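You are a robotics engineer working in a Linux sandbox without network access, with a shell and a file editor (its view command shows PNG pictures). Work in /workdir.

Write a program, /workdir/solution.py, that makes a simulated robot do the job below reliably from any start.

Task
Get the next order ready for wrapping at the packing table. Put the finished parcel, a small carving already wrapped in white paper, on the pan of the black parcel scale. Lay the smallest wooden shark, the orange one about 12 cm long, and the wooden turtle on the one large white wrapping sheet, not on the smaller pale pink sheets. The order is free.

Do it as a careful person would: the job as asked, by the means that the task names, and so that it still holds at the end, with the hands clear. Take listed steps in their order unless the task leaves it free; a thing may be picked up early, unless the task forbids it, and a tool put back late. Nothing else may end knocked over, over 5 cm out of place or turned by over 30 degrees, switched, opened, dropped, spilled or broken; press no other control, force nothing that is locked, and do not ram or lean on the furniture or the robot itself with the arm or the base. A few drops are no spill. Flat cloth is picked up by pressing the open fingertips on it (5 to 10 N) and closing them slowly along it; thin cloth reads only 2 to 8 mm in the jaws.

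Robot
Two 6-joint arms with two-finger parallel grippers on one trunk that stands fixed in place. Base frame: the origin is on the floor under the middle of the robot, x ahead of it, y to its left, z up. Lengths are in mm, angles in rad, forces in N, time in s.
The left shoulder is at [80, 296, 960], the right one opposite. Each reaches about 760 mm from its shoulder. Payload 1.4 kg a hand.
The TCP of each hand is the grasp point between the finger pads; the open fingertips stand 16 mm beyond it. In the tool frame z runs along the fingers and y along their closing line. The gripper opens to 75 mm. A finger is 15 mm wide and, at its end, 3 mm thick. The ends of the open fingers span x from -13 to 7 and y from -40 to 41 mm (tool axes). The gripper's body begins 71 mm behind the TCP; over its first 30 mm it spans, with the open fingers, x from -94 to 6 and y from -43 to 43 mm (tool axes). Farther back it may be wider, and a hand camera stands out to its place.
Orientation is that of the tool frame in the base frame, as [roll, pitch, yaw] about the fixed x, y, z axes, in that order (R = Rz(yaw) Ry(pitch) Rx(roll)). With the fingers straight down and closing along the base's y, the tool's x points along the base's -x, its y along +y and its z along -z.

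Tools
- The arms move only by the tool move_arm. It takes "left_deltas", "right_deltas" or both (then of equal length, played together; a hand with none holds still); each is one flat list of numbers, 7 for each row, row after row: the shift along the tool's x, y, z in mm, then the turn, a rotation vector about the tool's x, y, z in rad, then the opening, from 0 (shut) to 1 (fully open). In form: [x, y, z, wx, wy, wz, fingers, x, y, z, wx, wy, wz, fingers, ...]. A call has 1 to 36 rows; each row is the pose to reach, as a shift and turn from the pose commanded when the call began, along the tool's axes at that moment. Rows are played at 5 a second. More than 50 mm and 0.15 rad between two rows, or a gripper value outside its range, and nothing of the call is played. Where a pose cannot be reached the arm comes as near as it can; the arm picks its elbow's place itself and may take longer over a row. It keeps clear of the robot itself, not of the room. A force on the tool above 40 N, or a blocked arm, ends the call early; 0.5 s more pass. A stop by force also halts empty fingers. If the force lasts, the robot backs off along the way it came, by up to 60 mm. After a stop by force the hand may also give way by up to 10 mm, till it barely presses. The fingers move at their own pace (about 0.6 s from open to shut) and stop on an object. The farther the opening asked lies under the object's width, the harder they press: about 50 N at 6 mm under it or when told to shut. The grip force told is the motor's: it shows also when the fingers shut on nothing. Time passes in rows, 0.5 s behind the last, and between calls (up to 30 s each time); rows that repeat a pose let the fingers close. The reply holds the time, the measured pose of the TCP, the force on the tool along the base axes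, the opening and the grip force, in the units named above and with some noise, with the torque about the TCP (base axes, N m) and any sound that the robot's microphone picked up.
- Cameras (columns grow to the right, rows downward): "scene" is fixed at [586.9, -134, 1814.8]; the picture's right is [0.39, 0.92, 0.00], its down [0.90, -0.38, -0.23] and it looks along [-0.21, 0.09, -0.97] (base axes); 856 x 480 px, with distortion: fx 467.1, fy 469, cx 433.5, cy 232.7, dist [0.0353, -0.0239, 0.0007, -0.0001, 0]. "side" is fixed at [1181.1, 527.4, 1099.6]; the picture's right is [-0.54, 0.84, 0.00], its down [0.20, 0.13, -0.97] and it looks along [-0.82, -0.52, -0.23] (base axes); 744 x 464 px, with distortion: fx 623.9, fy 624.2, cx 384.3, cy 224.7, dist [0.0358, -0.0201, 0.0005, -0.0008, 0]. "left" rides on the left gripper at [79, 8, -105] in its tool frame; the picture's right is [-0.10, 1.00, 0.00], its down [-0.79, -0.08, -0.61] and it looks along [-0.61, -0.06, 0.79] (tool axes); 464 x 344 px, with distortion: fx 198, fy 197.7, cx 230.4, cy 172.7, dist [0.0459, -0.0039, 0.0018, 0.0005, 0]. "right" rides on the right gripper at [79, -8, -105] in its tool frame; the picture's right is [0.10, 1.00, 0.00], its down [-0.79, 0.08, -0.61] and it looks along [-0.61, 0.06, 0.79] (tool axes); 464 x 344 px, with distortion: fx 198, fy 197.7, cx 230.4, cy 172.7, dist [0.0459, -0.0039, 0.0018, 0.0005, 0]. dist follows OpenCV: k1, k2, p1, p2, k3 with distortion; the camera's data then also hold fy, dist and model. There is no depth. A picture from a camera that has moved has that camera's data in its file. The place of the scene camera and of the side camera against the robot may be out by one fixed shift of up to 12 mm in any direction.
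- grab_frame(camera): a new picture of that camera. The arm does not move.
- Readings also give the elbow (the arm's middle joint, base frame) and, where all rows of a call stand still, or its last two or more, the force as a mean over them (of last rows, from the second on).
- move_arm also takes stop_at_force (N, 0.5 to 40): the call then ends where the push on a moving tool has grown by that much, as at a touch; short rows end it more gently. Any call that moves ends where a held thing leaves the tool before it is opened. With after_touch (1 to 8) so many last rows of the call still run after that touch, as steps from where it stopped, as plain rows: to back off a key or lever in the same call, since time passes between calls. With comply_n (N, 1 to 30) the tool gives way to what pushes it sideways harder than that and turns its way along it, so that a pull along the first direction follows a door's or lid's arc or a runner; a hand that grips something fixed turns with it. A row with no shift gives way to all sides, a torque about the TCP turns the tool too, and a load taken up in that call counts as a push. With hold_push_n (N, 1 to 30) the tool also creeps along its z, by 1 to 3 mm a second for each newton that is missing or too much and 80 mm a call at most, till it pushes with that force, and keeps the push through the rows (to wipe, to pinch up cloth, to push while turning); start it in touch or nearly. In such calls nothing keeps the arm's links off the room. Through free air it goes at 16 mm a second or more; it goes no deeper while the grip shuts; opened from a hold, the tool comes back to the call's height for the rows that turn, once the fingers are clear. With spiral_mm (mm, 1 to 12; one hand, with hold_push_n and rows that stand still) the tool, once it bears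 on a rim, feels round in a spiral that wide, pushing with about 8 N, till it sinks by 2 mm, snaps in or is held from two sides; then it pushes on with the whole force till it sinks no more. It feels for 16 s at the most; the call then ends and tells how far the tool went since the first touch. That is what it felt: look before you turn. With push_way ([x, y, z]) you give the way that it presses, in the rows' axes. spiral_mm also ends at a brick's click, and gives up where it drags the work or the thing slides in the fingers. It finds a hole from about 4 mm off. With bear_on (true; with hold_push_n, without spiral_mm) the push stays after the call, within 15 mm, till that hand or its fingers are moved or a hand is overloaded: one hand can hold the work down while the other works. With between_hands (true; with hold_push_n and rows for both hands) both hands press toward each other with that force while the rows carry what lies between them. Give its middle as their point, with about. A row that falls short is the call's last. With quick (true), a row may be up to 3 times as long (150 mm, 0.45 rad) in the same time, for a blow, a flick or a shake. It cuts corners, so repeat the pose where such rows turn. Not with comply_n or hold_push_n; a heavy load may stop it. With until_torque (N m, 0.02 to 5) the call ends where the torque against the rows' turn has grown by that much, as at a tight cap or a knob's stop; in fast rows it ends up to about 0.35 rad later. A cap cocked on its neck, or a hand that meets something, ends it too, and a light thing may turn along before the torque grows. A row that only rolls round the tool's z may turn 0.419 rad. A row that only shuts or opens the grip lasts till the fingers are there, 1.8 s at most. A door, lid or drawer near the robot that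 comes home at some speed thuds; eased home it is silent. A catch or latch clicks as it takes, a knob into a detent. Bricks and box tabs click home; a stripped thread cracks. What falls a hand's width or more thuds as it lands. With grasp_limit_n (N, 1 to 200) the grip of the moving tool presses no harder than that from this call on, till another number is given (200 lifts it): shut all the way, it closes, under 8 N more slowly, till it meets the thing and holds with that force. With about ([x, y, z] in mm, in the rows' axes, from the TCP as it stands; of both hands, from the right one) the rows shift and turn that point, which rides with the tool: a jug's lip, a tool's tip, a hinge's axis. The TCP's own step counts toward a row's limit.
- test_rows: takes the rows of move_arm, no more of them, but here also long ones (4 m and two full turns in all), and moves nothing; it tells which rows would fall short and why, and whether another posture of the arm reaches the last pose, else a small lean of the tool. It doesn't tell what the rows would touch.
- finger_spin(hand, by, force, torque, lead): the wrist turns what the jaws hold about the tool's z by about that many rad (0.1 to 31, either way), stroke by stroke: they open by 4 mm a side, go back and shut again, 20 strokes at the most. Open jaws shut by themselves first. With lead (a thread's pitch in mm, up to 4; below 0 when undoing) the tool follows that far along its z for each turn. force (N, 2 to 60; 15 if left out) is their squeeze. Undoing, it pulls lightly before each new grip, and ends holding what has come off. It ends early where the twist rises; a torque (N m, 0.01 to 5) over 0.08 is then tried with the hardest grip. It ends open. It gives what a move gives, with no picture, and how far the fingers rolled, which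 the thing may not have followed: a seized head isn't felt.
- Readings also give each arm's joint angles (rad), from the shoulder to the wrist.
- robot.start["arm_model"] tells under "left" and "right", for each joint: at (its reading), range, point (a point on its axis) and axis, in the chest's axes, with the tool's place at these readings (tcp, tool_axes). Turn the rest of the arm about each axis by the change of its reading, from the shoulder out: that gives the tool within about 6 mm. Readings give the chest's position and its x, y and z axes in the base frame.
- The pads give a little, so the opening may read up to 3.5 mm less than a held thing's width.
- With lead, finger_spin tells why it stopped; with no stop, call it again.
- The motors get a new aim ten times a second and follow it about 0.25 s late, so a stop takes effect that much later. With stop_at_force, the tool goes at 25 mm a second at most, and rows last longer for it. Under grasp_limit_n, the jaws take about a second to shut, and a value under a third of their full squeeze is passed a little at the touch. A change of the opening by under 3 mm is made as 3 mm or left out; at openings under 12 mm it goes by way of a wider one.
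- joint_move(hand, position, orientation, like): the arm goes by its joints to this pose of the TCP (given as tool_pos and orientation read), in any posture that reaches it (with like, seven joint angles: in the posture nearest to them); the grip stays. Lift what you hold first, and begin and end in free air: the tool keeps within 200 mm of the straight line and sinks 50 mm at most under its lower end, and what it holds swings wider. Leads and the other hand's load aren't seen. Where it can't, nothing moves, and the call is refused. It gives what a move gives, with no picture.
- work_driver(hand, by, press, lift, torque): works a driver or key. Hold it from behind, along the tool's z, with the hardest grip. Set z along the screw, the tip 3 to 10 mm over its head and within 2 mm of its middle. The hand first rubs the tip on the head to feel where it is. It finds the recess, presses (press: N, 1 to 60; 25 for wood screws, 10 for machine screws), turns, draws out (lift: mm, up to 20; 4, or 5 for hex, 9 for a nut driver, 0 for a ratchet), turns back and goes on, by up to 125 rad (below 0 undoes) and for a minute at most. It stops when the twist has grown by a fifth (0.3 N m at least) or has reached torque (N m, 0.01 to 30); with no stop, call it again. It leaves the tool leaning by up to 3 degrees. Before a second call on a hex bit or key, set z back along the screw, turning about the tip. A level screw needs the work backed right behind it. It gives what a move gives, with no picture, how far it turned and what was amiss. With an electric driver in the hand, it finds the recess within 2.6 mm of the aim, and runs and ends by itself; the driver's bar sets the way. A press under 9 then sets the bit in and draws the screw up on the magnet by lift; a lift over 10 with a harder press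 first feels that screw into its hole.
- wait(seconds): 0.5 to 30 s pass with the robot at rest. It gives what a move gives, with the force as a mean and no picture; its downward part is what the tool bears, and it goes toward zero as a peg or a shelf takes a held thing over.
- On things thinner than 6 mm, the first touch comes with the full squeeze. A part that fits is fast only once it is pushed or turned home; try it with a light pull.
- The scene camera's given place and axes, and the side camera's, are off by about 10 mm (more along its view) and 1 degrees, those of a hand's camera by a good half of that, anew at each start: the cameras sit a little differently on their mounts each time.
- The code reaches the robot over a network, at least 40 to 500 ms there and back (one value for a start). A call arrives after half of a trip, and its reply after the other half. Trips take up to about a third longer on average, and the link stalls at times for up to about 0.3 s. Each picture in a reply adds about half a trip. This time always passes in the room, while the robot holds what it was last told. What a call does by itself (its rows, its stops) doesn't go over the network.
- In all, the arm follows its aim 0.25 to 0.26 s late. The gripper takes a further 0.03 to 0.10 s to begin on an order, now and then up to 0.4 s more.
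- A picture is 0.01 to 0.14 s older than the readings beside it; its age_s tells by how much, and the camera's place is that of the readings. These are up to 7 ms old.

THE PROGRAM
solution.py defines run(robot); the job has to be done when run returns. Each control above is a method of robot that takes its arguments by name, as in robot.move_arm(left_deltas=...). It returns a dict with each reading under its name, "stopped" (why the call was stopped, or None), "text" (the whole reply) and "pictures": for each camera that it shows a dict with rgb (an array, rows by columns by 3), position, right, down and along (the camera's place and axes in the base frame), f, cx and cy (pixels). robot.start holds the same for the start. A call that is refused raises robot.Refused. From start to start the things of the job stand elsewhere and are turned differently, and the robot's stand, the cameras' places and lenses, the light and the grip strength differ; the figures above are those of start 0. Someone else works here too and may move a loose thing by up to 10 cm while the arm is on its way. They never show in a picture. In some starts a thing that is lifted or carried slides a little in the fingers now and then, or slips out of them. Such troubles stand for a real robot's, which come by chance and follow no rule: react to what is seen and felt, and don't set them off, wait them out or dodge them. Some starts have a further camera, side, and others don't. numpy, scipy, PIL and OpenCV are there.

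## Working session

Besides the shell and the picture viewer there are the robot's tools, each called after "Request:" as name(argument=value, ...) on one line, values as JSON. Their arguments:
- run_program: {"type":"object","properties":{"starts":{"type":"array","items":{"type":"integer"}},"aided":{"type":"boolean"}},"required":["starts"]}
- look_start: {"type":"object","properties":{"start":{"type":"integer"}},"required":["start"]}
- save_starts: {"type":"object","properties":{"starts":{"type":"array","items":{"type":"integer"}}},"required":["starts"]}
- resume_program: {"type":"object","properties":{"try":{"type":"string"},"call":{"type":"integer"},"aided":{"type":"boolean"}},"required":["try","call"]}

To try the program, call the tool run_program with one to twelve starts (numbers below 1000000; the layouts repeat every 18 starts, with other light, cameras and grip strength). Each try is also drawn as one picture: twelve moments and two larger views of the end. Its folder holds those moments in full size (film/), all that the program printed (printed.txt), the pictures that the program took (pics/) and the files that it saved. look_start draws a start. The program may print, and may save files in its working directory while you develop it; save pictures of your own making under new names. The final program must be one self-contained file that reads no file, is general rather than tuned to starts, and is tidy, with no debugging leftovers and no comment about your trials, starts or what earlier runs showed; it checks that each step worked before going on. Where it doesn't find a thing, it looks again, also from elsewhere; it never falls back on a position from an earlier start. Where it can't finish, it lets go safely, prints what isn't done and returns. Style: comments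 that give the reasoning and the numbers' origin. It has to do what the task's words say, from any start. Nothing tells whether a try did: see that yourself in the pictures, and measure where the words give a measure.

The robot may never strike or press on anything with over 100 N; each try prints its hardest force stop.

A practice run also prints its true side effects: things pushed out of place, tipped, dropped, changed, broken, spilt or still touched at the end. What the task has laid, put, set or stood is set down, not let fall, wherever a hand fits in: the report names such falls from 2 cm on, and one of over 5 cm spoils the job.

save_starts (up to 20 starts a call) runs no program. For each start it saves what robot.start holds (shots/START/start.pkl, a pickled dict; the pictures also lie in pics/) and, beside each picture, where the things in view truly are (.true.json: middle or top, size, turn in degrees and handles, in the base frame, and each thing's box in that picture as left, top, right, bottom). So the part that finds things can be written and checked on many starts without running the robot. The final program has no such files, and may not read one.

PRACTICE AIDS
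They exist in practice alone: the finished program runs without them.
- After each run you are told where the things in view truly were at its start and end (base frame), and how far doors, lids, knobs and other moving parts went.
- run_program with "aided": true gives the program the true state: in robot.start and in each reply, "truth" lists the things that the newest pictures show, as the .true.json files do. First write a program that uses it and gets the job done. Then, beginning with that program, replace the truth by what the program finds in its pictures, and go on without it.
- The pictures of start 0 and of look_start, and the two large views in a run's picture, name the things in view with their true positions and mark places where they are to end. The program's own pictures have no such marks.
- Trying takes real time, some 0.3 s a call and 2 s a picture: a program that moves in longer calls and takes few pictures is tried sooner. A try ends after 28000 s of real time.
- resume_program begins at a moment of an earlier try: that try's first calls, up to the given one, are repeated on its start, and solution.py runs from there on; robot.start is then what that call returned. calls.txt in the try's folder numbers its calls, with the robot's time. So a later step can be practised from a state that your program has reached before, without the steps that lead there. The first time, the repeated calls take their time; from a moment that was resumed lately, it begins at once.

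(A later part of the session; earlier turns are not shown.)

Request:
run_program(starts=[21,20,22,25,27,29,30,32], aided=true)

```text
start 21: the program ran to its end; ended at 352 s after 208 calls; force stops 0; side effects: none; picture: runs/012_start21/film.png
truly, at the start (base frame, mm): carving wrapped in paper middle [635.0, -240.0, 766.0], turned 179.0 degrees; parcel scale pan top [447.0, -300.0, 767.0], turned -90.0 degrees; wooden orange shark carving middle [467.0, 317.0, 768.0], turned 167.0 degrees; white wrapping sheet middle [565.0, 49.0, 750.0], its own corners [[414.0, 248.0, 750.0], [448.0, -174.0, 750.0], [685.0, -157.0, 750.0], [717.0, 270.0, 751.0]], 100% lying open; wooden turtle carving middle [563.0, 519.0, 762.0], turned -128.0 degrees; parcel scale tare button middle [343.0, -355.0, 764.0], slid to -0.0 (shut 0.0, open 2.0); parcel scale middle [430.0, -300.0, 757.0], turned -90.0 degrees; large sealed carton middle [656.0, -597.0, 885.0], turned -86.0 degrees
truly, at the end (base frame, mm): carving wrapped in paper middle [454.0, -301.0, 783.0], turned 90.0 degrees; parcel scale pan top [447.0, -300.0, 767.0], turned -90.0 degrees; wooden orange shark carving middle [532.0, -55.0, 768.0], turned 146.0 degrees; white wrapping sheet middle [561.0, 47.0, 750.0], its own corners [[414.0, 250.0, 750.0], [438.0, -173.0, 750.0], [676.0, -162.0, 750.0], [718.0, 265.0, 751.0]], 100% lying open; wooden turtle carving middle [509.0, 99.0, 762.0], turned 71.0 degrees; parcel scale tare button middle [343.0, -355.0, 764.0], slid to -0.0 (shut 0.0, open 2.0); parcel scale middle [430.0, -300.0, 757.0], turned -90.0 degrees
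truly, parts that move: parcel scale tare button slides from 0 (shut) to 2 (open) mm: -0 at the start, -0 to -0 on the way, -0 at the end; tall table carton front long flap turns from 0 (shut) to 110 (open) degrees: -0 at the start, -0 to -0 on the way, -0 at the end; tall table carton second short flap turns from 0 (shut) to 110 (open) degrees: -0 at the start, -0 to -0 on the way, -0 at the end; tall table carton first short flap turns from 0 (shut) to 110 (open) degrees: -0 at the start, -0 to -0 on the way, -0 at the end; tall table carton back long flap turns from 0 (shut) to 110 (open) degrees: -0 at the start, -0 to -0 on the way, -0 at the end; flat table carton front long flap turns from 0 (shut) to 110 (open) degrees: -0 at the start, -0 to -0 on the way, -0 at the end; flat table carton second short flap turns from 0 (shut) to 110 (open) degrees: -0 at the start, -0 to -0 on the way, -0 at the end
parcel: it is no longer where it was
shark: TEST let go
turtle: TEST let go
parcel: TEST let go
Done: the parcel is on the scale, the shark and the turtle are on the white sheet.

start 20: the program ran to its end; ended at 342 s after 202 calls; force stops 0; side effects: none; picture: runs/012_start20/film.png
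truly, at the start (base frame, mm): carving wrapped in paper middle [610.0, -335.0, 766.0], turned 151.0 degrees; parcel scale pan top [397.0, -300.0, 767.0], turned -90.0 degrees; wooden orange shark carving middle [402.0, 343.0, 768.0], turned 119.0 degrees; white wrapping sheet middle [515.0, 49.0, 750.0], its own corners [[364.0, 248.0, 750.0], [398.0, -174.0, 750.0], [635.0, -157.0, 750.0], [667.0, 270.0, 751.0]], 100% lying open; wooden turtle carving middle [370.0, 485.0, 762.0], turned -169.0 degrees; parcel scale tare button middle [293.0, -355.0, 764.0], slid to -0.0 (shut 0.0, open 2.0); parcel scale middle [380.0, -300.0, 757.0], turned -90.0 degrees; large sealed carton middle [606.0, -597.0, 885.0], turned -86.0 degrees; wooden humpback whale carving middle [616.0, 329.0, 769.0], turned 19.0 degrees; wooden pale shark carving middle [602.0, 352.0, 781.0], turned 18.0 degrees
truly, at the end (base frame, mm): carving wrapped in paper middle [392.0, -298.0, 782.0], turned -180.0 degrees; parcel scale pan top [397.0, -300.0, 767.0], turned -90.0 degrees; wooden orange shark carving middle [463.0, 4.0, 768.0], turned 81.0 degrees; white wrapping sheet middle [514.0, 49.0, 750.0], its own corners [[364.0, 248.0, 750.0], [396.0, -174.0, 750.0], [633.0, -158.0, 750.0], [667.0, 269.0, 751.0]], 100% lying open; wooden turtle carving middle [465.0, 144.0, 762.0], turned 89.0 degrees; parcel scale tare button middle [293.0, -355.0, 764.0], slid to -0.0 (shut 0.0, open 2.0); parcel scale middle [380.0, -300.0, 757.0], turned -90.0 degrees; large sealed carton middle [606.0, -597.0, 885.0], turned -86.0 degrees
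truly, parts that move: parcel scale tare button slides from 0 (shut) to 2 (open) mm: -0 at the start, -0 to -0 on the way, -0 at the end; tall table carton front long flap turns from 0 (shut) to 110 (open) degrees: -0 at the start, -0 to -0 on the way, -0 at the end; tall table carton second short flap turns from 0 (shut) to 110 (open) degrees: -0 at the start, -0 to -0 on the way, -0 at the end; tall table carton first short flap turns from 0 (shut) to 110 (open) degrees: -0 at the start, -0 to -0 on the way, -0 at the end; tall table carton back long flap turns from 0 (shut) to 110 (open) degrees: -0 at the start, -0 to -0 on the way, -0 at the end; flat table carton front long flap turns from 0 (shut) to 110 (open) degrees: -0 at the start, -0 to -0 on the way, -0 at the end; flat table carton second short flap turns from 0 (shut) to 110 (open) degrees: -0 at the start, -0 to -0 on the way, -0 at the end
parcel: it is no longer where it was
shark: TEST let go
turtle: it slipped out of the fingers
parcel: TEST shifted by [-38.  71.]
shark: the grip is 0 mm wide, not about 22
Done: the parcel is on the scale, the shark and the turtle are on the white sheet.

start 22: the program ran to its end; ended at 323 s after 188 calls; force stops 0; side effects: none; picture: runs/012_start22/film.png
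truly, at the start (base frame, mm): carving wrapped in paper middle [572.0, -299.0, 766.0], turned 174.0 degrees; parcel scale pan top [397.0, -300.0, 767.0], turned -90.0 degrees; wooden orange shark carving middle [390.0, 354.0, 768.0], turned -102.0 degrees; white wrapping sheet middle [515.0, 49.0, 750.0], its own corners [[364.0, 248.0, 750.0], [398.0, -174.0, 750.0], [635.0, -157.0, 750.0], [667.0, 270.0, 751.0]], 100% lying open; wooden turtle carving middle [392.0, 530.0, 762.0], turned 41.0 degrees; parcel scale tare button middle [293.0, -355.0, 764.0], slid to -0.0 (shut 0.0, open 2.0); parcel scale middle [380.0, -300.0, 757.0], turned -90.0 degrees; wooden pale shark carving middle [602.0, 352.0, 781.0], turned 18.0 degrees; wooden humpback whale carving middle [616.0, 329.0, 769.0], turned 19.0 degrees; large sealed carton middle [606.0, -597.0, 885.0], turned -86.0 degrees; wooden dark shark carving middle [625.0, 387.0, 764.0], turned 7.0 degrees
truly, at the end (base frame, mm): carving wrapped in paper middle [402.0, -297.0, 783.0], turned 179.0 degrees; parcel scale pan top [397.0, -300.0, 767.0], turned -90.0 degrees; wooden orange shark carving middle [466.0, -63.0, 768.0], turned 138.0 degrees; white wrapping sheet middle [511.0, 40.0, 750.0], its own corners [[361.0, 240.0, 750.0], [392.0, -182.0, 750.0], [630.0, -166.0, 750.0], [664.0, 261.0, 751.0]], 100% lying open; wooden turtle carving middle [455.0, 67.0, 762.0], turned 75.0 degrees; parcel scale tare button middle [293.0, -355.0, 764.0], slid to -0.0 (shut 0.0, open 2.0); parcel scale middle [380.0, -300.0, 757.0], turned -90.0 degrees; large sealed carton middle [606.0, -597.0, 885.0], turned -86.0 degrees
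truly, parts that move: parcel scale tare button slides from 0 (shut) to 2 (open) mm: -0 at the start, -0 to -0 on the way, -0 at the end; tall table carton front long flap turns from 0 (shut) to 110 (open) degrees: -0 at the start, -0 to -0 on the way, -0 at the end; tall table carton second short flap turns from 0 (shut) to 110 (open) degrees: -0 at the start, -0 to -0 on the way, -0 at the end; tall table carton first short flap turns from 0 (shut) to 110 (open) degrees: -0 at the start, -0 to -0 on the way, -0 at the end; tall table carton back long flap turns from 0 (shut) to 110 (open) degrees: -0 at the start, -0 to -0 on the way, -0 at the end; flat table carton second short flap turns from 0 (shut) to 110 (open) degrees: -0 at the start, -0 to -0 on the way, -0 at the end; flat table carton front long flap turns from 0 (shut) to 110 (open) degrees: -0 at the start, -0 to -0 on the way, -0 at the end
parcel: TEST let go
shark: TEST let go
turtle: TEST let go
Done: the parcel is on the scale, the shark and the turtle are on the white sheet.

start 25: the program ran to its end; ended at 505 s after 300 calls; force stops 0; side effects: none; picture: runs/012_start25/film.png
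truly, at the start (base frame, mm): carving wrapped in paper middle [620.0, -237.0, 766.0], turned 130.0 degrees; parcel scale pan top [447.0, -300.0, 767.0], turned -90.0 degrees; wooden orange shark carving middle [434.0, 315.0, 768.0], turned -151.0 degrees; white wrapping sheet middle [565.0, 49.0, 750.0], its own corners [[414.0, 248.0, 750.0], [448.0, -174.0, 750.0], [685.0, -157.0, 750.0], [717.0, 270.0, 751.0]], 100% lying open; wooden turtle carving middle [557.0, 518.0, 762.0], turned 42.0 degrees; parcel scale tare button middle [343.0, -355.0, 764.0], slid to -0.0 (shut 0.0, open 2.0); parcel scale middle [430.0, -300.0, 757.0], turned -90.0 degrees; large sealed carton middle [656.0, -597.0, 885.0], turned -86.0 degrees; wooden pale shark carving middle [652.0, 352.0, 781.0], turned 18.0 degrees; wooden humpback whale carving middle [666.0, 329.0, 769.0], turned 19.0 degrees
truly, at the end (base frame, mm): carving wrapped in paper middle [445.0, -303.0, 782.0], turned 178.0 degrees; parcel scale pan top [447.0, -300.0, 767.0], turned -90.0 degrees; wooden orange shark carving middle [506.0, -30.0, 768.0], turned 138.0 degrees; white wrapping sheet middle [567.0, 52.0, 750.0], its own corners [[413.0, 249.0, 750.0], [452.0, -172.0, 750.0], [689.0, -153.0, 750.0], [716.0, 275.0, 751.0]], 100% lying open; wooden turtle carving middle [509.0, 131.0, 762.0], turned 77.0 degrees; parcel scale tare button middle [343.0, -355.0, 764.0], slid to -0.0 (shut 0.0, open 2.0); parcel scale middle [430.0, -300.0, 757.0], turned -90.0 degrees
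truly, parts that move: parcel scale tare button slides from 0 (shut) to 2 (open) mm: -0 at the start, -0 to -0 on the way, -0 at the end; tall table carton front long flap turns from 0 (shut) to 110 (open) degrees: -0 at the start, -0 to -0 on the way, -0 at the end; tall table carton first short flap turns from 0 (shut) to 110 (open) degrees: -0 at the start, -0 to -0 on the way, -0 at the end; flat table carton front long flap turns from 0 (shut) to 110 (open) degrees: -0 at the start, -0 to -0 on the way, -0 at the end; flat table carton second short flap turns from 0 (shut) to 110 (open) degrees: -0 at the start, -0 to -0 on the way, -0 at the end; tall table carton back long flap turns from 0 (shut) to 110 (open) degrees: -0 at the start, -0 to -0 on the way, -0 at the end
parcel: it slipped out of the fingers
shark: TEST shifted by [23. 87.]
turtle: TEST shifted by [ 12. -75.]
turtle: stopped in row 6 (left hand): the held thing left the tool; the commanded pose is now the measured one
turtle: stopped in row 1 (left hand): the held thing left the tool; the commanded pose is now the measured one
parcel: a move was refused: row 1 steps farther than a row can; nothing moved
parcel: a move was refused: row 1 steps farther than a row can; nothing moved
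turtle: it slipped out of the fingers
parcel: a move was refused: row 1 steps farther than a row can; nothing moved
parcel: a move was refused: row 1 steps farther than a row can; nothing moved
Not done: the parcel is not in its place

start 27: the program ran to its end; ended at 300 s after 192 calls; force stops 0; side effects: none; picture: runs/012_start27/film.png
truly, at the start (base frame, mm): carving wrapped in paper middle [622.0, -343.0, 766.0], turned -42.0 degrees; parcel scale pan top [447.0, -300.0, 767.0], turned -90.0 degrees; wooden orange shark carving middle [451.0, 410.0, 768.0], turned 132.0 degrees; white wrapping sheet middle [565.0, 49.0, 750.0], its own corners [[414.0, 248.0, 750.0], [448.0, -174.0, 750.0], [685.0, -157.0, 750.0], [717.0, 270.0, 751.0]], 100% lying open; wooden turtle carving middle [589.0, 513.0, 762.0], turned 166.0 degrees; parcel scale tare button middle [343.0, -355.0, 764.0], slid to -0.0 (shut 0.0, open 2.0); parcel scale middle [430.0, -300.0, 757.0], turned -90.0 degrees; wooden pale shark carving middle [652.0, 352.0, 781.0], turned 18.0 degrees; wooden humpback whale carving middle [666.0, 329.0, 769.0], turned 19.0 degrees; large sealed carton middle [656.0, -597.0, 885.0], turned -86.0 degrees; wooden dark shark carving middle [675.0, 387.0, 764.0], turned 7.0 degrees
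truly, at the end (base frame, mm): carving wrapped in paper middle [446.0, -296.0, 782.0], turned -90.0 degrees; parcel scale pan top [447.0, -300.0, 767.0], turned -90.0 degrees; wooden orange shark carving middle [491.0, 66.0, 768.0], turned 80.0 degrees; white wrapping sheet middle [563.0, 49.0, 750.0], its own corners [[414.0, 249.0, 750.0], [444.0, -173.0, 750.0], [681.0, -159.0, 750.0], [717.0, 268.0, 751.0]], 100% lying open; wooden turtle carving middle [584.0, 160.0, 762.0], turned -177.0 degrees; parcel scale tare button middle [343.0, -355.0, 764.0], slid to -0.0 (shut 0.0, open 2.0); parcel scale middle [430.0, -300.0, 757.0], turned -90.0 degrees
truly, parts that move: parcel scale tare button slides from 0 (shut) to 2 (open) mm: -0 at the start, -0 to -0 on the way, -0 at the end; tall table carton front long flap turns from 0 (shut) to 110 (open) degrees: -0 at the start, -0 to -0 on the way, -0 at the end; tall table carton second short flap turns from 0 (shut) to 110 (open) degrees: -0 at the start, -0 to -0 on the way, -0 at the end; tall table carton first short flap turns from 0 (shut) to 110 (open) degrees: -0 at the start, -0 to -0 on the way, -0 at the end; tall table carton back long flap turns from 0 (shut) to 110 (open) degrees: -0 at the start, -0 to -0 on the way, -0 at the end; flat table carton second short flap turns from 0 (shut) to 110 (open) degrees: -0 at the start, -0 to -0 on the way, -0 at the end; flat table carton front long flap turns from 0 (shut) to 110 (open) degrees: -0 at the start, -0 to -0 on the way, -0 at the end
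parcel: TEST let go
shark: TEST shifted by [-1. 80.]
turtle: TEST let go
Done: the parcel is on the scale, the shark and the turtle are on the white sheet.

start 29: the program ran to its end; ended at 366 s after 201 calls; force stops 0; side effects: none; picture: runs/012_start29/film.png
truly, at the start (base frame, mm): carving wrapped in paper middle [642.0, -313.0, 766.0], turned 148.0 degrees; parcel scale pan top [447.0, -300.0, 767.0], turned -90.0 degrees; wooden orange shark carving middle [409.0, 375.0, 768.0], turned 119.0 degrees; white wrapping sheet middle [565.0, 49.0, 750.0], its own corners [[414.0, 248.0, 750.0], [448.0, -174.0, 750.0], [685.0, -157.0, 750.0], [717.0, 270.0, 751.0]], 100% lying open; wooden turtle carving middle [493.0, 524.0, 762.0], turned -104.0 degrees; parcel scale tare button middle [343.0, -355.0, 764.0], slid to -0.0 (shut 0.0, open 2.0); parcel scale middle [430.0, -300.0, 757.0], turned -90.0 degrees; wooden pale shark carving middle [652.0, 352.0, 781.0], turned 18.0 degrees; wooden humpback whale carving middle [666.0, 329.0, 769.0], turned 19.0 degrees; large sealed carton middle [656.0, -597.0, 885.0], turned -86.0 degrees; wooden dark shark carving middle [675.0, 387.0, 764.0], turned 7.0 degrees
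truly, at the end (base frame, mm): carving wrapped in paper middle [444.0, -298.0, 782.0], turned 180.0 degrees; parcel scale pan top [447.0, -300.0, 767.0], turned -90.0 degrees; wooden orange shark carving middle [493.0, 32.0, 768.0], turned 78.0 degrees; white wrapping sheet middle [565.0, 49.0, 750.0], its own corners [[413.0, 247.0, 750.0], [448.0, -175.0, 750.0], [685.0, -157.0, 750.0], [716.0, 270.0, 751.0]], 100% lying open; wooden turtle carving middle [530.0, 161.0, 762.0], turned 133.0 degrees; parcel scale tare button middle [343.0, -355.0, 764.0], slid to -0.0 (shut 0.0, open 2.0); parcel scale middle [430.0, -300.0, 757.0], turned -90.0 degrees
truly, parts that move: parcel scale tare button slides from 0 (shut) to 2 (open) mm: -0 at the start, -0 to -0 on the way, -0 at the end; tall table carton front long flap turns from 0 (shut) to 110 (open) degrees: -0 at the start, -0 to -0 on the way, -0 at the end; tall table carton second short flap turns from 0 (shut) to 110 (open) degrees: -0 at the start, -0 to -0 on the way, -0 at the end; tall table carton first short flap turns from 0 (shut) to 110 (open) degrees: -0 at the start, -0 to -0 on the way, -0 at the end; tall table carton back long flap turns from 0 (shut) to 110 (open) degrees: -0 at the start, -0 to -0 on the way, -0 at the end; flat table carton second short flap turns from 0 (shut) to 110 (open) degrees: -0 at the start, -0 to -0 on the way, -0 at the end; flat table carton front long flap turns from 0 (shut) to 110 (open) degrees: -0 at the start, -0 to -0 on the way, -0 at the end
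parcel: it is no longer where it was
shark: TEST let go
turtle: TEST let go
parcel: TEST let go
Done: the parcel is on the scale, the shark and the turtle are on the white sheet.

start 30: the program ran to its end; ended at 981 s after 414 calls; force stops 0; side effects: none; picture: runs/012_start30/film.png
truly, at the start (base frame, mm): carving wrapped in paper middle [577.0, -217.0, 766.0], turned 162.0 degrees; parcel scale pan top [397.0, -300.0, 767.0], turned -90.0 degrees; wooden orange shark carving middle [379.0, 341.0, 768.0], turned 21.0 degrees; white wrapping sheet middle [515.0, 49.0, 750.0], its own corners [[364.0, 248.0, 750.0], [398.0, -174.0, 750.0], [635.0, -157.0, 750.0], [667.0, 270.0, 751.0]], 100% lying open; wooden turtle carving middle [348.0, 461.0, 762.0], turned -4.0 degrees; parcel scale tare button middle [293.0, -355.0, 764.0], slid to -0.0 (shut 0.0, open 2.0); parcel scale middle [380.0, -300.0, 757.0], turned -90.0 degrees; wooden pale shark carving middle [602.0, 352.0, 781.0], turned 18.0 degrees; wooden humpback whale carving middle [616.0, 329.0, 769.0], turned 19.0 degrees; wooden dark shark carving middle [625.0, 387.0, 764.0], turned 7.0 degrees; large sealed carton middle [606.0, -597.0, 885.0], turned -86.0 degrees
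truly, at the end (base frame, mm): carving wrapped in paper middle [557.0, -167.0, 766.0], turned 165.0 degrees; parcel scale pan top [397.0, -300.0, 767.0], turned -90.0 degrees; wooden orange shark carving middle [544.0, 127.0, 768.0], turned -30.0 degrees; white wrapping sheet middle [515.0, 49.0, 750.0], its own corners [[364.0, 248.0, 750.0], [398.0, -174.0, 750.0], [635.0, -157.0, 750.0], [667.0, 270.0, 751.0]], 100% lying open; wooden turtle carving middle [432.0, 190.0, 762.0], turned 89.0 degrees; parcel scale tare button middle [293.0, -355.0, 764.0], slid to -0.0 (shut 0.0, open 2.0); parcel scale middle [380.0, -300.0, 757.0], turned -90.0 degrees; large sealed carton middle [606.0, -597.0, 885.0], turned -86.0 degrees
truly, parts that move: parcel scale tare button slides from 0 (shut) to 2 (open) mm: -0 at the start, -0 to -0 on the way, -0 at the end; tall table carton front long flap turns from 0 (shut) to 110 (open) degrees: -0 at the start, -0 to -0 on the way, -0 at the end; tall table carton second short flap turns from 0 (shut) to 110 (open) degrees: -0 at the start, -0 to -0 on the way, -0 at the end; tall table carton first short flap turns from 0 (shut) to 110 (open) degrees: -0 at the start, -0 to -0 on the way, -0 at the end; flat table carton front long flap turns from 0 (shut) to 110 (open) degrees: -0 at the start, -0 to -0 on the way, -0 at the end; tall table carton back long flap turns from 0 (shut) to 110 (open) degrees: -0 at the start, -0 to -0 on the way, -0 at the end; flat table carton second short flap turns from 0 (shut) to 110 (open) degrees: -0 at the start, -0 to -0 on the way, -0 at the end; deep floor carton second short flap turns from 0 (shut) to 112 (open) degrees: 112 at the start, 112 to 112 on the way, 112 at the end
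parcel: TEST shifted by [-25.  49.]
shark: TEST shifted by [35. 68.]
turtle: TEST shifted by [ 2. 59.]
parcel: it is not to be seen
parcel: it is not to be seen
parcel: it is not to be seen
parcel: it is not to be seen
parcel: it is not to be seen
Not done: the parcel is not in its place

start 32: the program ran to its end; ended at 311 s after 212 calls; force stops 0; side effects: none; picture: runs/012_start32/film.png
truly, at the start (base frame, mm): carving wrapped in paper middle [627.0, -222.0, 766.0], turned 163.0 degrees; parcel scale pan top [397.0, -300.0, 767.0], turned -90.0 degrees; wooden orange shark carving middle [369.0, 357.0, 768.0], turned 18.0 degrees; white wrapping sheet middle [515.0, 49.0, 750.0], its own corners [[364.0, 248.0, 750.0], [398.0, -174.0, 750.0], [635.0, -157.0, 750.0], [667.0, 270.0, 751.0]], 100% lying open; wooden turtle carving middle [415.0, 502.0, 762.0], turned 71.0 degrees; parcel scale tare button middle [293.0, -355.0, 764.0], slid to -0.0 (shut 0.0, open 2.0); parcel scale middle [380.0, -300.0, 757.0], turned -90.0 degrees; wooden pale shark carving middle [602.0, 352.0, 781.0], turned 18.0 degrees; wooden humpback whale carving middle [616.0, 329.0, 769.0], turned 19.0 degrees; wooden dark shark carving middle [625.0, 387.0, 764.0], turned 7.0 degrees; large sealed carton middle [606.0, -597.0, 885.0], turned -86.0 degrees
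truly, at the end (base frame, mm): carving wrapped in paper middle [395.0, -297.0, 782.0], turned 179.0 degrees; parcel scale pan top [397.0, -300.0, 767.0], turned -90.0 degrees; wooden orange shark carving middle [465.0, -4.0, 768.0], turned 80.0 degrees; white wrapping sheet middle [511.0, 51.0, 750.0], its own corners [[359.0, 249.0, 750.0], [395.0, -173.0, 750.0], [632.0, -155.0, 750.0], [662.0, 272.0, 751.0]], 100% lying open; wooden turtle carving middle [462.0, 122.0, 762.0], turned 48.0 degrees; parcel scale tare button middle [293.0, -355.0, 764.0], slid to -0.0 (shut 0.0, open 2.0); parcel scale middle [380.0, -300.0, 757.0], turned -90.0 degrees; large sealed carton middle [606.0, -597.0, 885.0], turned -86.0 degrees
truly, parts that move: parcel scale tare button slides from 0 (shut) to 2 (open) mm: -0 at the start, -0 to -0 on the way, -0 at the end; tall table carton front long flap turns from 0 (shut) to 110 (open) degrees: -0 at the start, -0 to -0 on the way, -0 at the end; tall table carton second short flap turns from 0 (shut) to 110 (open) degrees: -0 at the start, -0 to -0 on the way, -0 at the end; tall table carton first short flap turns from 0 (shut) to 110 (open) degrees: -0 at the start, -0 to -0 on the way, -0 at the end; flat table carton front long flap turns from 0 (shut) to 110 (open) degrees: -0 at the start, -0 to -0 on the way, -0 at the end; flat table carton second short flap turns from 0 (shut) to 110 (open) degrees: -0 at the start, -0 to -0 on the way, -0 at the end; tall table carton back long flap turns from 0 (shut) to 110 (open) degrees: -0 at the start, -0 to -0 on the way, -0 at the end; flat table carton back long flap turns from 0 (shut) to 110 (open) degrees: -0 at the start, -0 to -0 on the way, -0 at the end
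parcel: TEST shifted by [ 40. -33.]
shark: TEST let go
turtle: TEST let go
turtle: it slipped out of the fingers
Done: the parcel is on the scale, the shark and the turtle are on the white sheet.
```

```bash
cd /workdir && ls && wc -l src/* && cat src/10_head.py src/15_things.py src/20_view.py
```

```text
build.sh
dev
pics
runs
shots
solution.py
src
src_v1
src_v2
start0
   73 src/10_head.py
   96 src/15_things.py
   77 src/20_view.py
  158 src/30_fit.py
  176 src/40_table.py
  214 src/50_arm.py
  124 src/60_plan.py
  201 src/70_job.py
 1119 total
"""Gets an order ready at the packing table.

The parcel goes on the pan of the scale (right hand); the small shark and the
turtle go on the white sheet (left hand).  The scene camera says roughly where
things are.  It and the arm's readings are both off by a centimetre or more, so
each grip is aimed with the hand's own camera, by fitting the thing's outline.
After every step the table is looked at again, and whatever is not in its place
is taken up anew.  Lengths are in mm, angles in rad, all in the base frame.
"""
from dataclasses import dataclass, field
from itertools import product

import cv2
import numpy as np
from scipy import ndimage
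from scipy.spatial.transform import Rotation

TABLE_Z = 750.0                   # the table's top; each grip feels for it again
UP = np.array([0.0, 0.0, 1.0])
DEG = np.pi / 180


def turn(vector):
    """The rotation matrix of a rotation vector."""
    return Rotation.from_rotvec(vector).as_matrix()


def turn_of(matrix):
    """The rotation vector of a rotation matrix."""
    return Rotation.from_matrix(matrix).as_rotvec()


def unit(vectors):
    return vectors / np.maximum(np.linalg.norm(vectors, axis=-1, keepdims=True), 1e-9)


def wrap(angle, period=2 * np.pi):
    return (angle + period / 2) % period - period / 2


@dataclass
class Pose:
    """A place and the three axes there (as columns)."""
    at: np.ndarray
    axes: np.ndarray

    @staticmethod
    def lying(x, y, yaw, z=TABLE_Z):
        return Pose(np.array([x, y, z], float), turn(yaw * UP))

    @property
    def yaw(self):
        return np.arctan2(self.axes[1, 0], self.axes[0, 0])

    def place(self, points):
        """Points given in this frame, in the base frame."""
        return np.asarray(points, float) @ self.axes.T + self.at

    def local(self, points):
        """Points given in the base frame, in this frame."""
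        return (np.asarray(points, float) - self.at) @ self.axes

    def __matmul__(self, other):
        """A pose given in this frame, in the base frame."""
        return Pose(self.place(other.at), self.axes @ other.axes)

    def inverse(self):
        return Pose(-self.at @ self.axes, self.axes.T)

    def shifted(self, by):
        return Pose(self.at + by, self.axes)




# ---------------------------------------------------------------- the things

@dataclass(eq=False)
class Shape:
    """What the cameras look for: x along its length, z up from what it lies on.

    Each part is the hull of some ellipsoids, given as x, y, z and three radii.
    The sizes are taken from pictures of the things.
    """
    parts: list
    cues: dict                    # measures of View in which it stands out, and the least step of a clear edge
    windows: list = ()            # parts within the outline that stand out the other way round

    def __post_init__(self):
        self.balls = balls = np.concatenate(self.parts)
        self.radius = (np.hypot(balls[:, 0], balls[:, 1]) + balls[:, 3:5].min(axis=1)).max()
        self.height = (balls[:, 2] + balls[:, 5]).max()


@dataclass(eq=False)
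class Thing:
    """A thing on the table, and how to take it."""
    name: str
    shapes: list                  # one for each way in which it can lie
    least_share: tuple            # of its outline that must lie on edges: for the scene camera, for a hand's
    width: float = 0.0            # across it, where it is gripped
    opening: float = 1.0          # of the fingers as they come down round it
    grip_at: tuple = (0.0,)       # places along it that the fingers can take, the best first
    tip_height: float = 5.0       # of the fingertips over what it lies on
    leeway: tuple = (3.5, 4, 2.5)      # how far the grip may be out along it, across it and in height

    def __post_init__(self):
        self.radius = max(shape.radius for shape in self.shapes)
        self.height = max(shape.height for shape in self.shapes)
        # Its footprint: the point that stands out farthest in each of 16 directions.
        balls = np.concatenate([shape.balls for shape in self.shapes])
        angles = np.linspace(0, 2 * np.pi, 16, endpoint=False)
        ways = np.c_[np.cos(angles), np.sin(angles), 0 * angles]
        points = (balls[:, None, :3] * [1, 1, 0] + balls[:, None, 3:] * ways).reshape(-1, 3)
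        self.footprint = points[(points @ ways.T).argmax(axis=0)]


def limb(*balls):
    """The parts between each of these ellipsoids and the next."""
    return [np.array(pair) for pair in zip(balls, balls[1:])]


def both_sides(parts):
    return [np.multiply(part, [1, side, 1, 1, 1, 1]) for part in parts for side in (1, -1)]


def box(xs, width, zs, corner, slope=0.0):
    """A box with rounded upright edges, from and to these x and z, rising along x by the slope."""
    half = width / 2 - corner
    return [np.array([[x, y, z + slope * x, corner, corner, 0.5] for x, y, z in
                      product((xs[0] + corner, xs[1] - corner), (-half, half), (zs[0] + 0.5, zs[1] - 0.5))])]


def on_its_side(parts, middle):
    """The same parts rolled a quarter turn to the right, about a lengthwise axis at this height."""
    return [part[:, [0, 2, 1, 3, 5, 4]] * [1, -1, 1, 1, 1, 1] + [0, middle, middle, 0, 0, 0] for part in parts]


WOOD = {"wood": 0.15}
SHARK_PARTS = [                   # body, back fin, side fin, tail
    *limb([39.6, -2.2, 12.1, 9.7, 6.5, 5.7], [23.4, -0.9, 11.1, 16.6, 11.1, 8.7],
          [-6.6, 0.1, 10.4, 18, 9.7, 8.9], [-42.2, -1.3, 12, 8.8, 3.8, 3.5]),
    *limb([16.7, -5.9, 23.6, 3.5, 3.3, 0.8], [15.4, -8.3, 37.3, 0.8, 1.1, 0.8]),
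    *limb([26.7, 8.7, 10.5, 9.3, 3.5, 2.4], [15.3, 27.5, 2.3, 0.7, 2.3, 1.9]),
    *limb([-54.4, -1.5, 24.9, 0.7, 1.7, 0.8], [-46.8, -0.1, 13.8, 3.2, 3.1, 6], [-53.4, 1.5, 1.2, 0.8, 0.9, 0.8])]
TURTLE_PARTS = [                  # shell, head, front flippers, hind flippers
    np.array([[0, 0, 9.8, 29.4, 22.4, 10.9]]),
    *limb([25.4, 0, 7.7, 4.4, 5, 3.4], [38.6, 0, 11.2, 5.7, 5.8, 4.6]),
    *both_sides(limb([20.1, 17.8, 5.7, 5.4, 5.9, 3.2], [21.7, 31.8, 3.4, 5, 3.4, 3.3], [11.1, 42, 0, 1.4, 0.8, 0.7])),
    *both_sides(limb([-22.3, 14.4, 5.6, 6.8, 5.7, 2.3], [-31.4, 21, 2.7, 6.4, 1.1, 1.9]))]
PARCEL_PARTS = [np.r_[box((-59, 59), 48, (0, 28), 3)[0], [[0, 0, 31.5, 10, 10, 0.5]]]]      # the fold makes a hump

# The shark is taken behind its fins; the turtle across its shell, between the flippers.
SHARK = Thing("shark", [Shape(SHARK_PARTS, WOOD), Shape(on_its_side(SHARK_PARTS, 11), WOOD)], (0.77, 0.7),
              width=22, opening=0.7, grip_at=(-2,))
TURTLE = Thing("turtle", [Shape(TURTLE_PARTS, WOOD)], (0.72, 0.7), width=46, opening=0.92, grip_at=(-2,))
PARCEL = Thing("parcel", [Shape(PARCEL_PARTS, {"paper": 0.03, "light": 0.25, "shade": 0.25})], (0.78, 0.8),
               width=50, grip_at=(0, -10, 10, -20, 20, -30, 30), tip_height=8, leeway=(10, 5, 4))
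SCALE = Thing("scale", [Shape(box((-110, 110), 170, (0, 16.5), 17, slope=0.03), {"black": 0.15},
                              windows=box((-98, -73), 61, (15.5, 16.5), 1, slope=0.03))], (0.52, 0.6))
PAN = np.array([17.0, 0.0, 17.0])            # the pan's middle on the scale, whose display is at -x
ORDER = (PARCEL, SHARK, TURTLE)

# One finger in the tool's frame, fully open, as the hand's camera sees it.
FINGER = [np.array([[*corner, 0.3, 0.3, 0.3] for corner in part]) for part in (
    [(6.5, 38, 16), (6.5, 40.1, 16), (-5.2, 38, 15.4), (6.5, 45, -11), (-56, 38, -55)],
    [(6.5, 45, -11), (6.5, 58.6, -42.5), (-56, 38, -55)],
    [(6.5, 58.6, -42.5), (6.5, 62.1, -55), (-56, 38, -55)])]
FINGERS = Shape(both_sides(FINGER), {"dark": 0.3})


# ---------------------------------------------------------------- pictures

class View:
    """A picture, the camera's place, and the colour measures used on it.

    Ratios of the colours change little with light and shade.  The cloth is
    pinkish: white paper is less red and less yellow than it, the wood far redder.
    """

    def __init__(self, picture, close=False):
        self.close = close        # whether it is a hand's, whose shade falls on what it shows
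        axes = np.stack([picture["right"], picture["down"], picture["along"]], axis=1)
        self.camera = Pose(np.array(picture["position"], float), turn(turn_of(axes)))
        self.focal = np.array([picture["f"], picture.get("fy", picture["f"])], float)
        self.centre = np.array([picture["cx"], picture["cy"]], float)
        self.dist = np.array(picture.get("dist", np.zeros(5)), float)
        # The 4 keeps the grain of dark pixels out of the ratios.
        rgb = cv2.GaussianBlur(picture["rgb"].astype(np.float32), (0, 0), 0.8) + 4
        red, green, blue = cv2.split(np.log(rgb))
        self.red = red - green
        self.light = green - np.percentile(green, 90)      # about 0 on the lit cloth
        self.shade = -self.light if close else None
        # For finding edges: differences over the brightness round about, which
        # a blurred edge crosses half way just where it truly lies.
        around = cv2.GaussianBlur(rgb[..., 1], (0, 0), 6)
        self.wood = (rgb[..., 0] - 1.1 * rgb[..., 1]) / around
        self.dark = -rgb[..., 1] / around
        self.black = -np.exp(self.light)
        # A hand's shade reddens what it looks at.  Black is as colourless as paper, but darker than any shade.
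        self.paper = np.interp(self.light, [-2.5, -1.25, 0], [-0.3, 0.1 * close, 0]) - self.red - 0.5 * (green - blue)
        self.clear = np.zeros_like(green)                  # 1 where the room can be seen
        self.clear[2:-2, 2:-2] = 1

    def flat(self, points):
        """Points as a pinhole camera of focal length 1 sees them."""
        local = self.camera.local(points)
        return local[..., :2] / np.maximum(local[..., 2:], 1.0)

    def project(self, points):
        flat = self.flat(points)
        x, y = flat[..., 0], flat[..., 1]
        r2 = np.minimum(x * x + y * y, 3.0)                # the lens model folds back far outside the picture
        k1, k2, p1, p2, k3 = self.dist
        gain = 1 + r2 * (k1 + r2 * (k2 + r2 * k3))
        bent = np.stack([x * gain + 2 * p1 * x * y + p2 * (r2 + 2 * x * x),
                         y * gain + 2 * p2 * x * y + p1 * (r2 + 2 * y * y)], axis=-1)
        return bent * self.focal + self.centre

    def on_level(self, flat, z):
        """Where the rays through these points of the pinhole picture meet the height z."""
        rays = np.c_[flat, np.ones(len(flat))] @ self.camera.axes.T
        return self.camera.at + rays * (z - self.camera.at[2]) / np.minimum(rays[:, 2:], -0.05)

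    def cues(self, shape, pixels):
        """The shape's measures at these pixels, scaled so that a step of 1 is a clear edge."""
        measures = [(getattr(self, name), step) for name, step in shape.cues.items()]
        return np.stack([sample(measure, pixels) / step for measure, step in measures if measure is not None])

    def hull(self, points):
        """The polygon round these points in the picture."""
        return cv2.convexHull(self.project(points).clip(-5000, 5000).astype(np.int32))

    def hide(self, points, margin):
        """Marks what lies behind the hull of these points as not seen."""
        cv2.fillConvexPoly(self.clear, self.hull(points), 0)
        cv2.polylines(self.clear, [self.hull(points)], True, 0, 2 * margin + 1)


def sample(image, pixels):
    """The picture's values at these pixels, 0 outside it."""
    return ndimage.map_coordinates(image, [pixels[..., 1], pixels[..., 0]], order=1)


def level_grid(xs, ys, z):
    return np.stack(np.meshgrid(xs, ys, [z], indexing="ij"), axis=-1)[:, :, 0]
```

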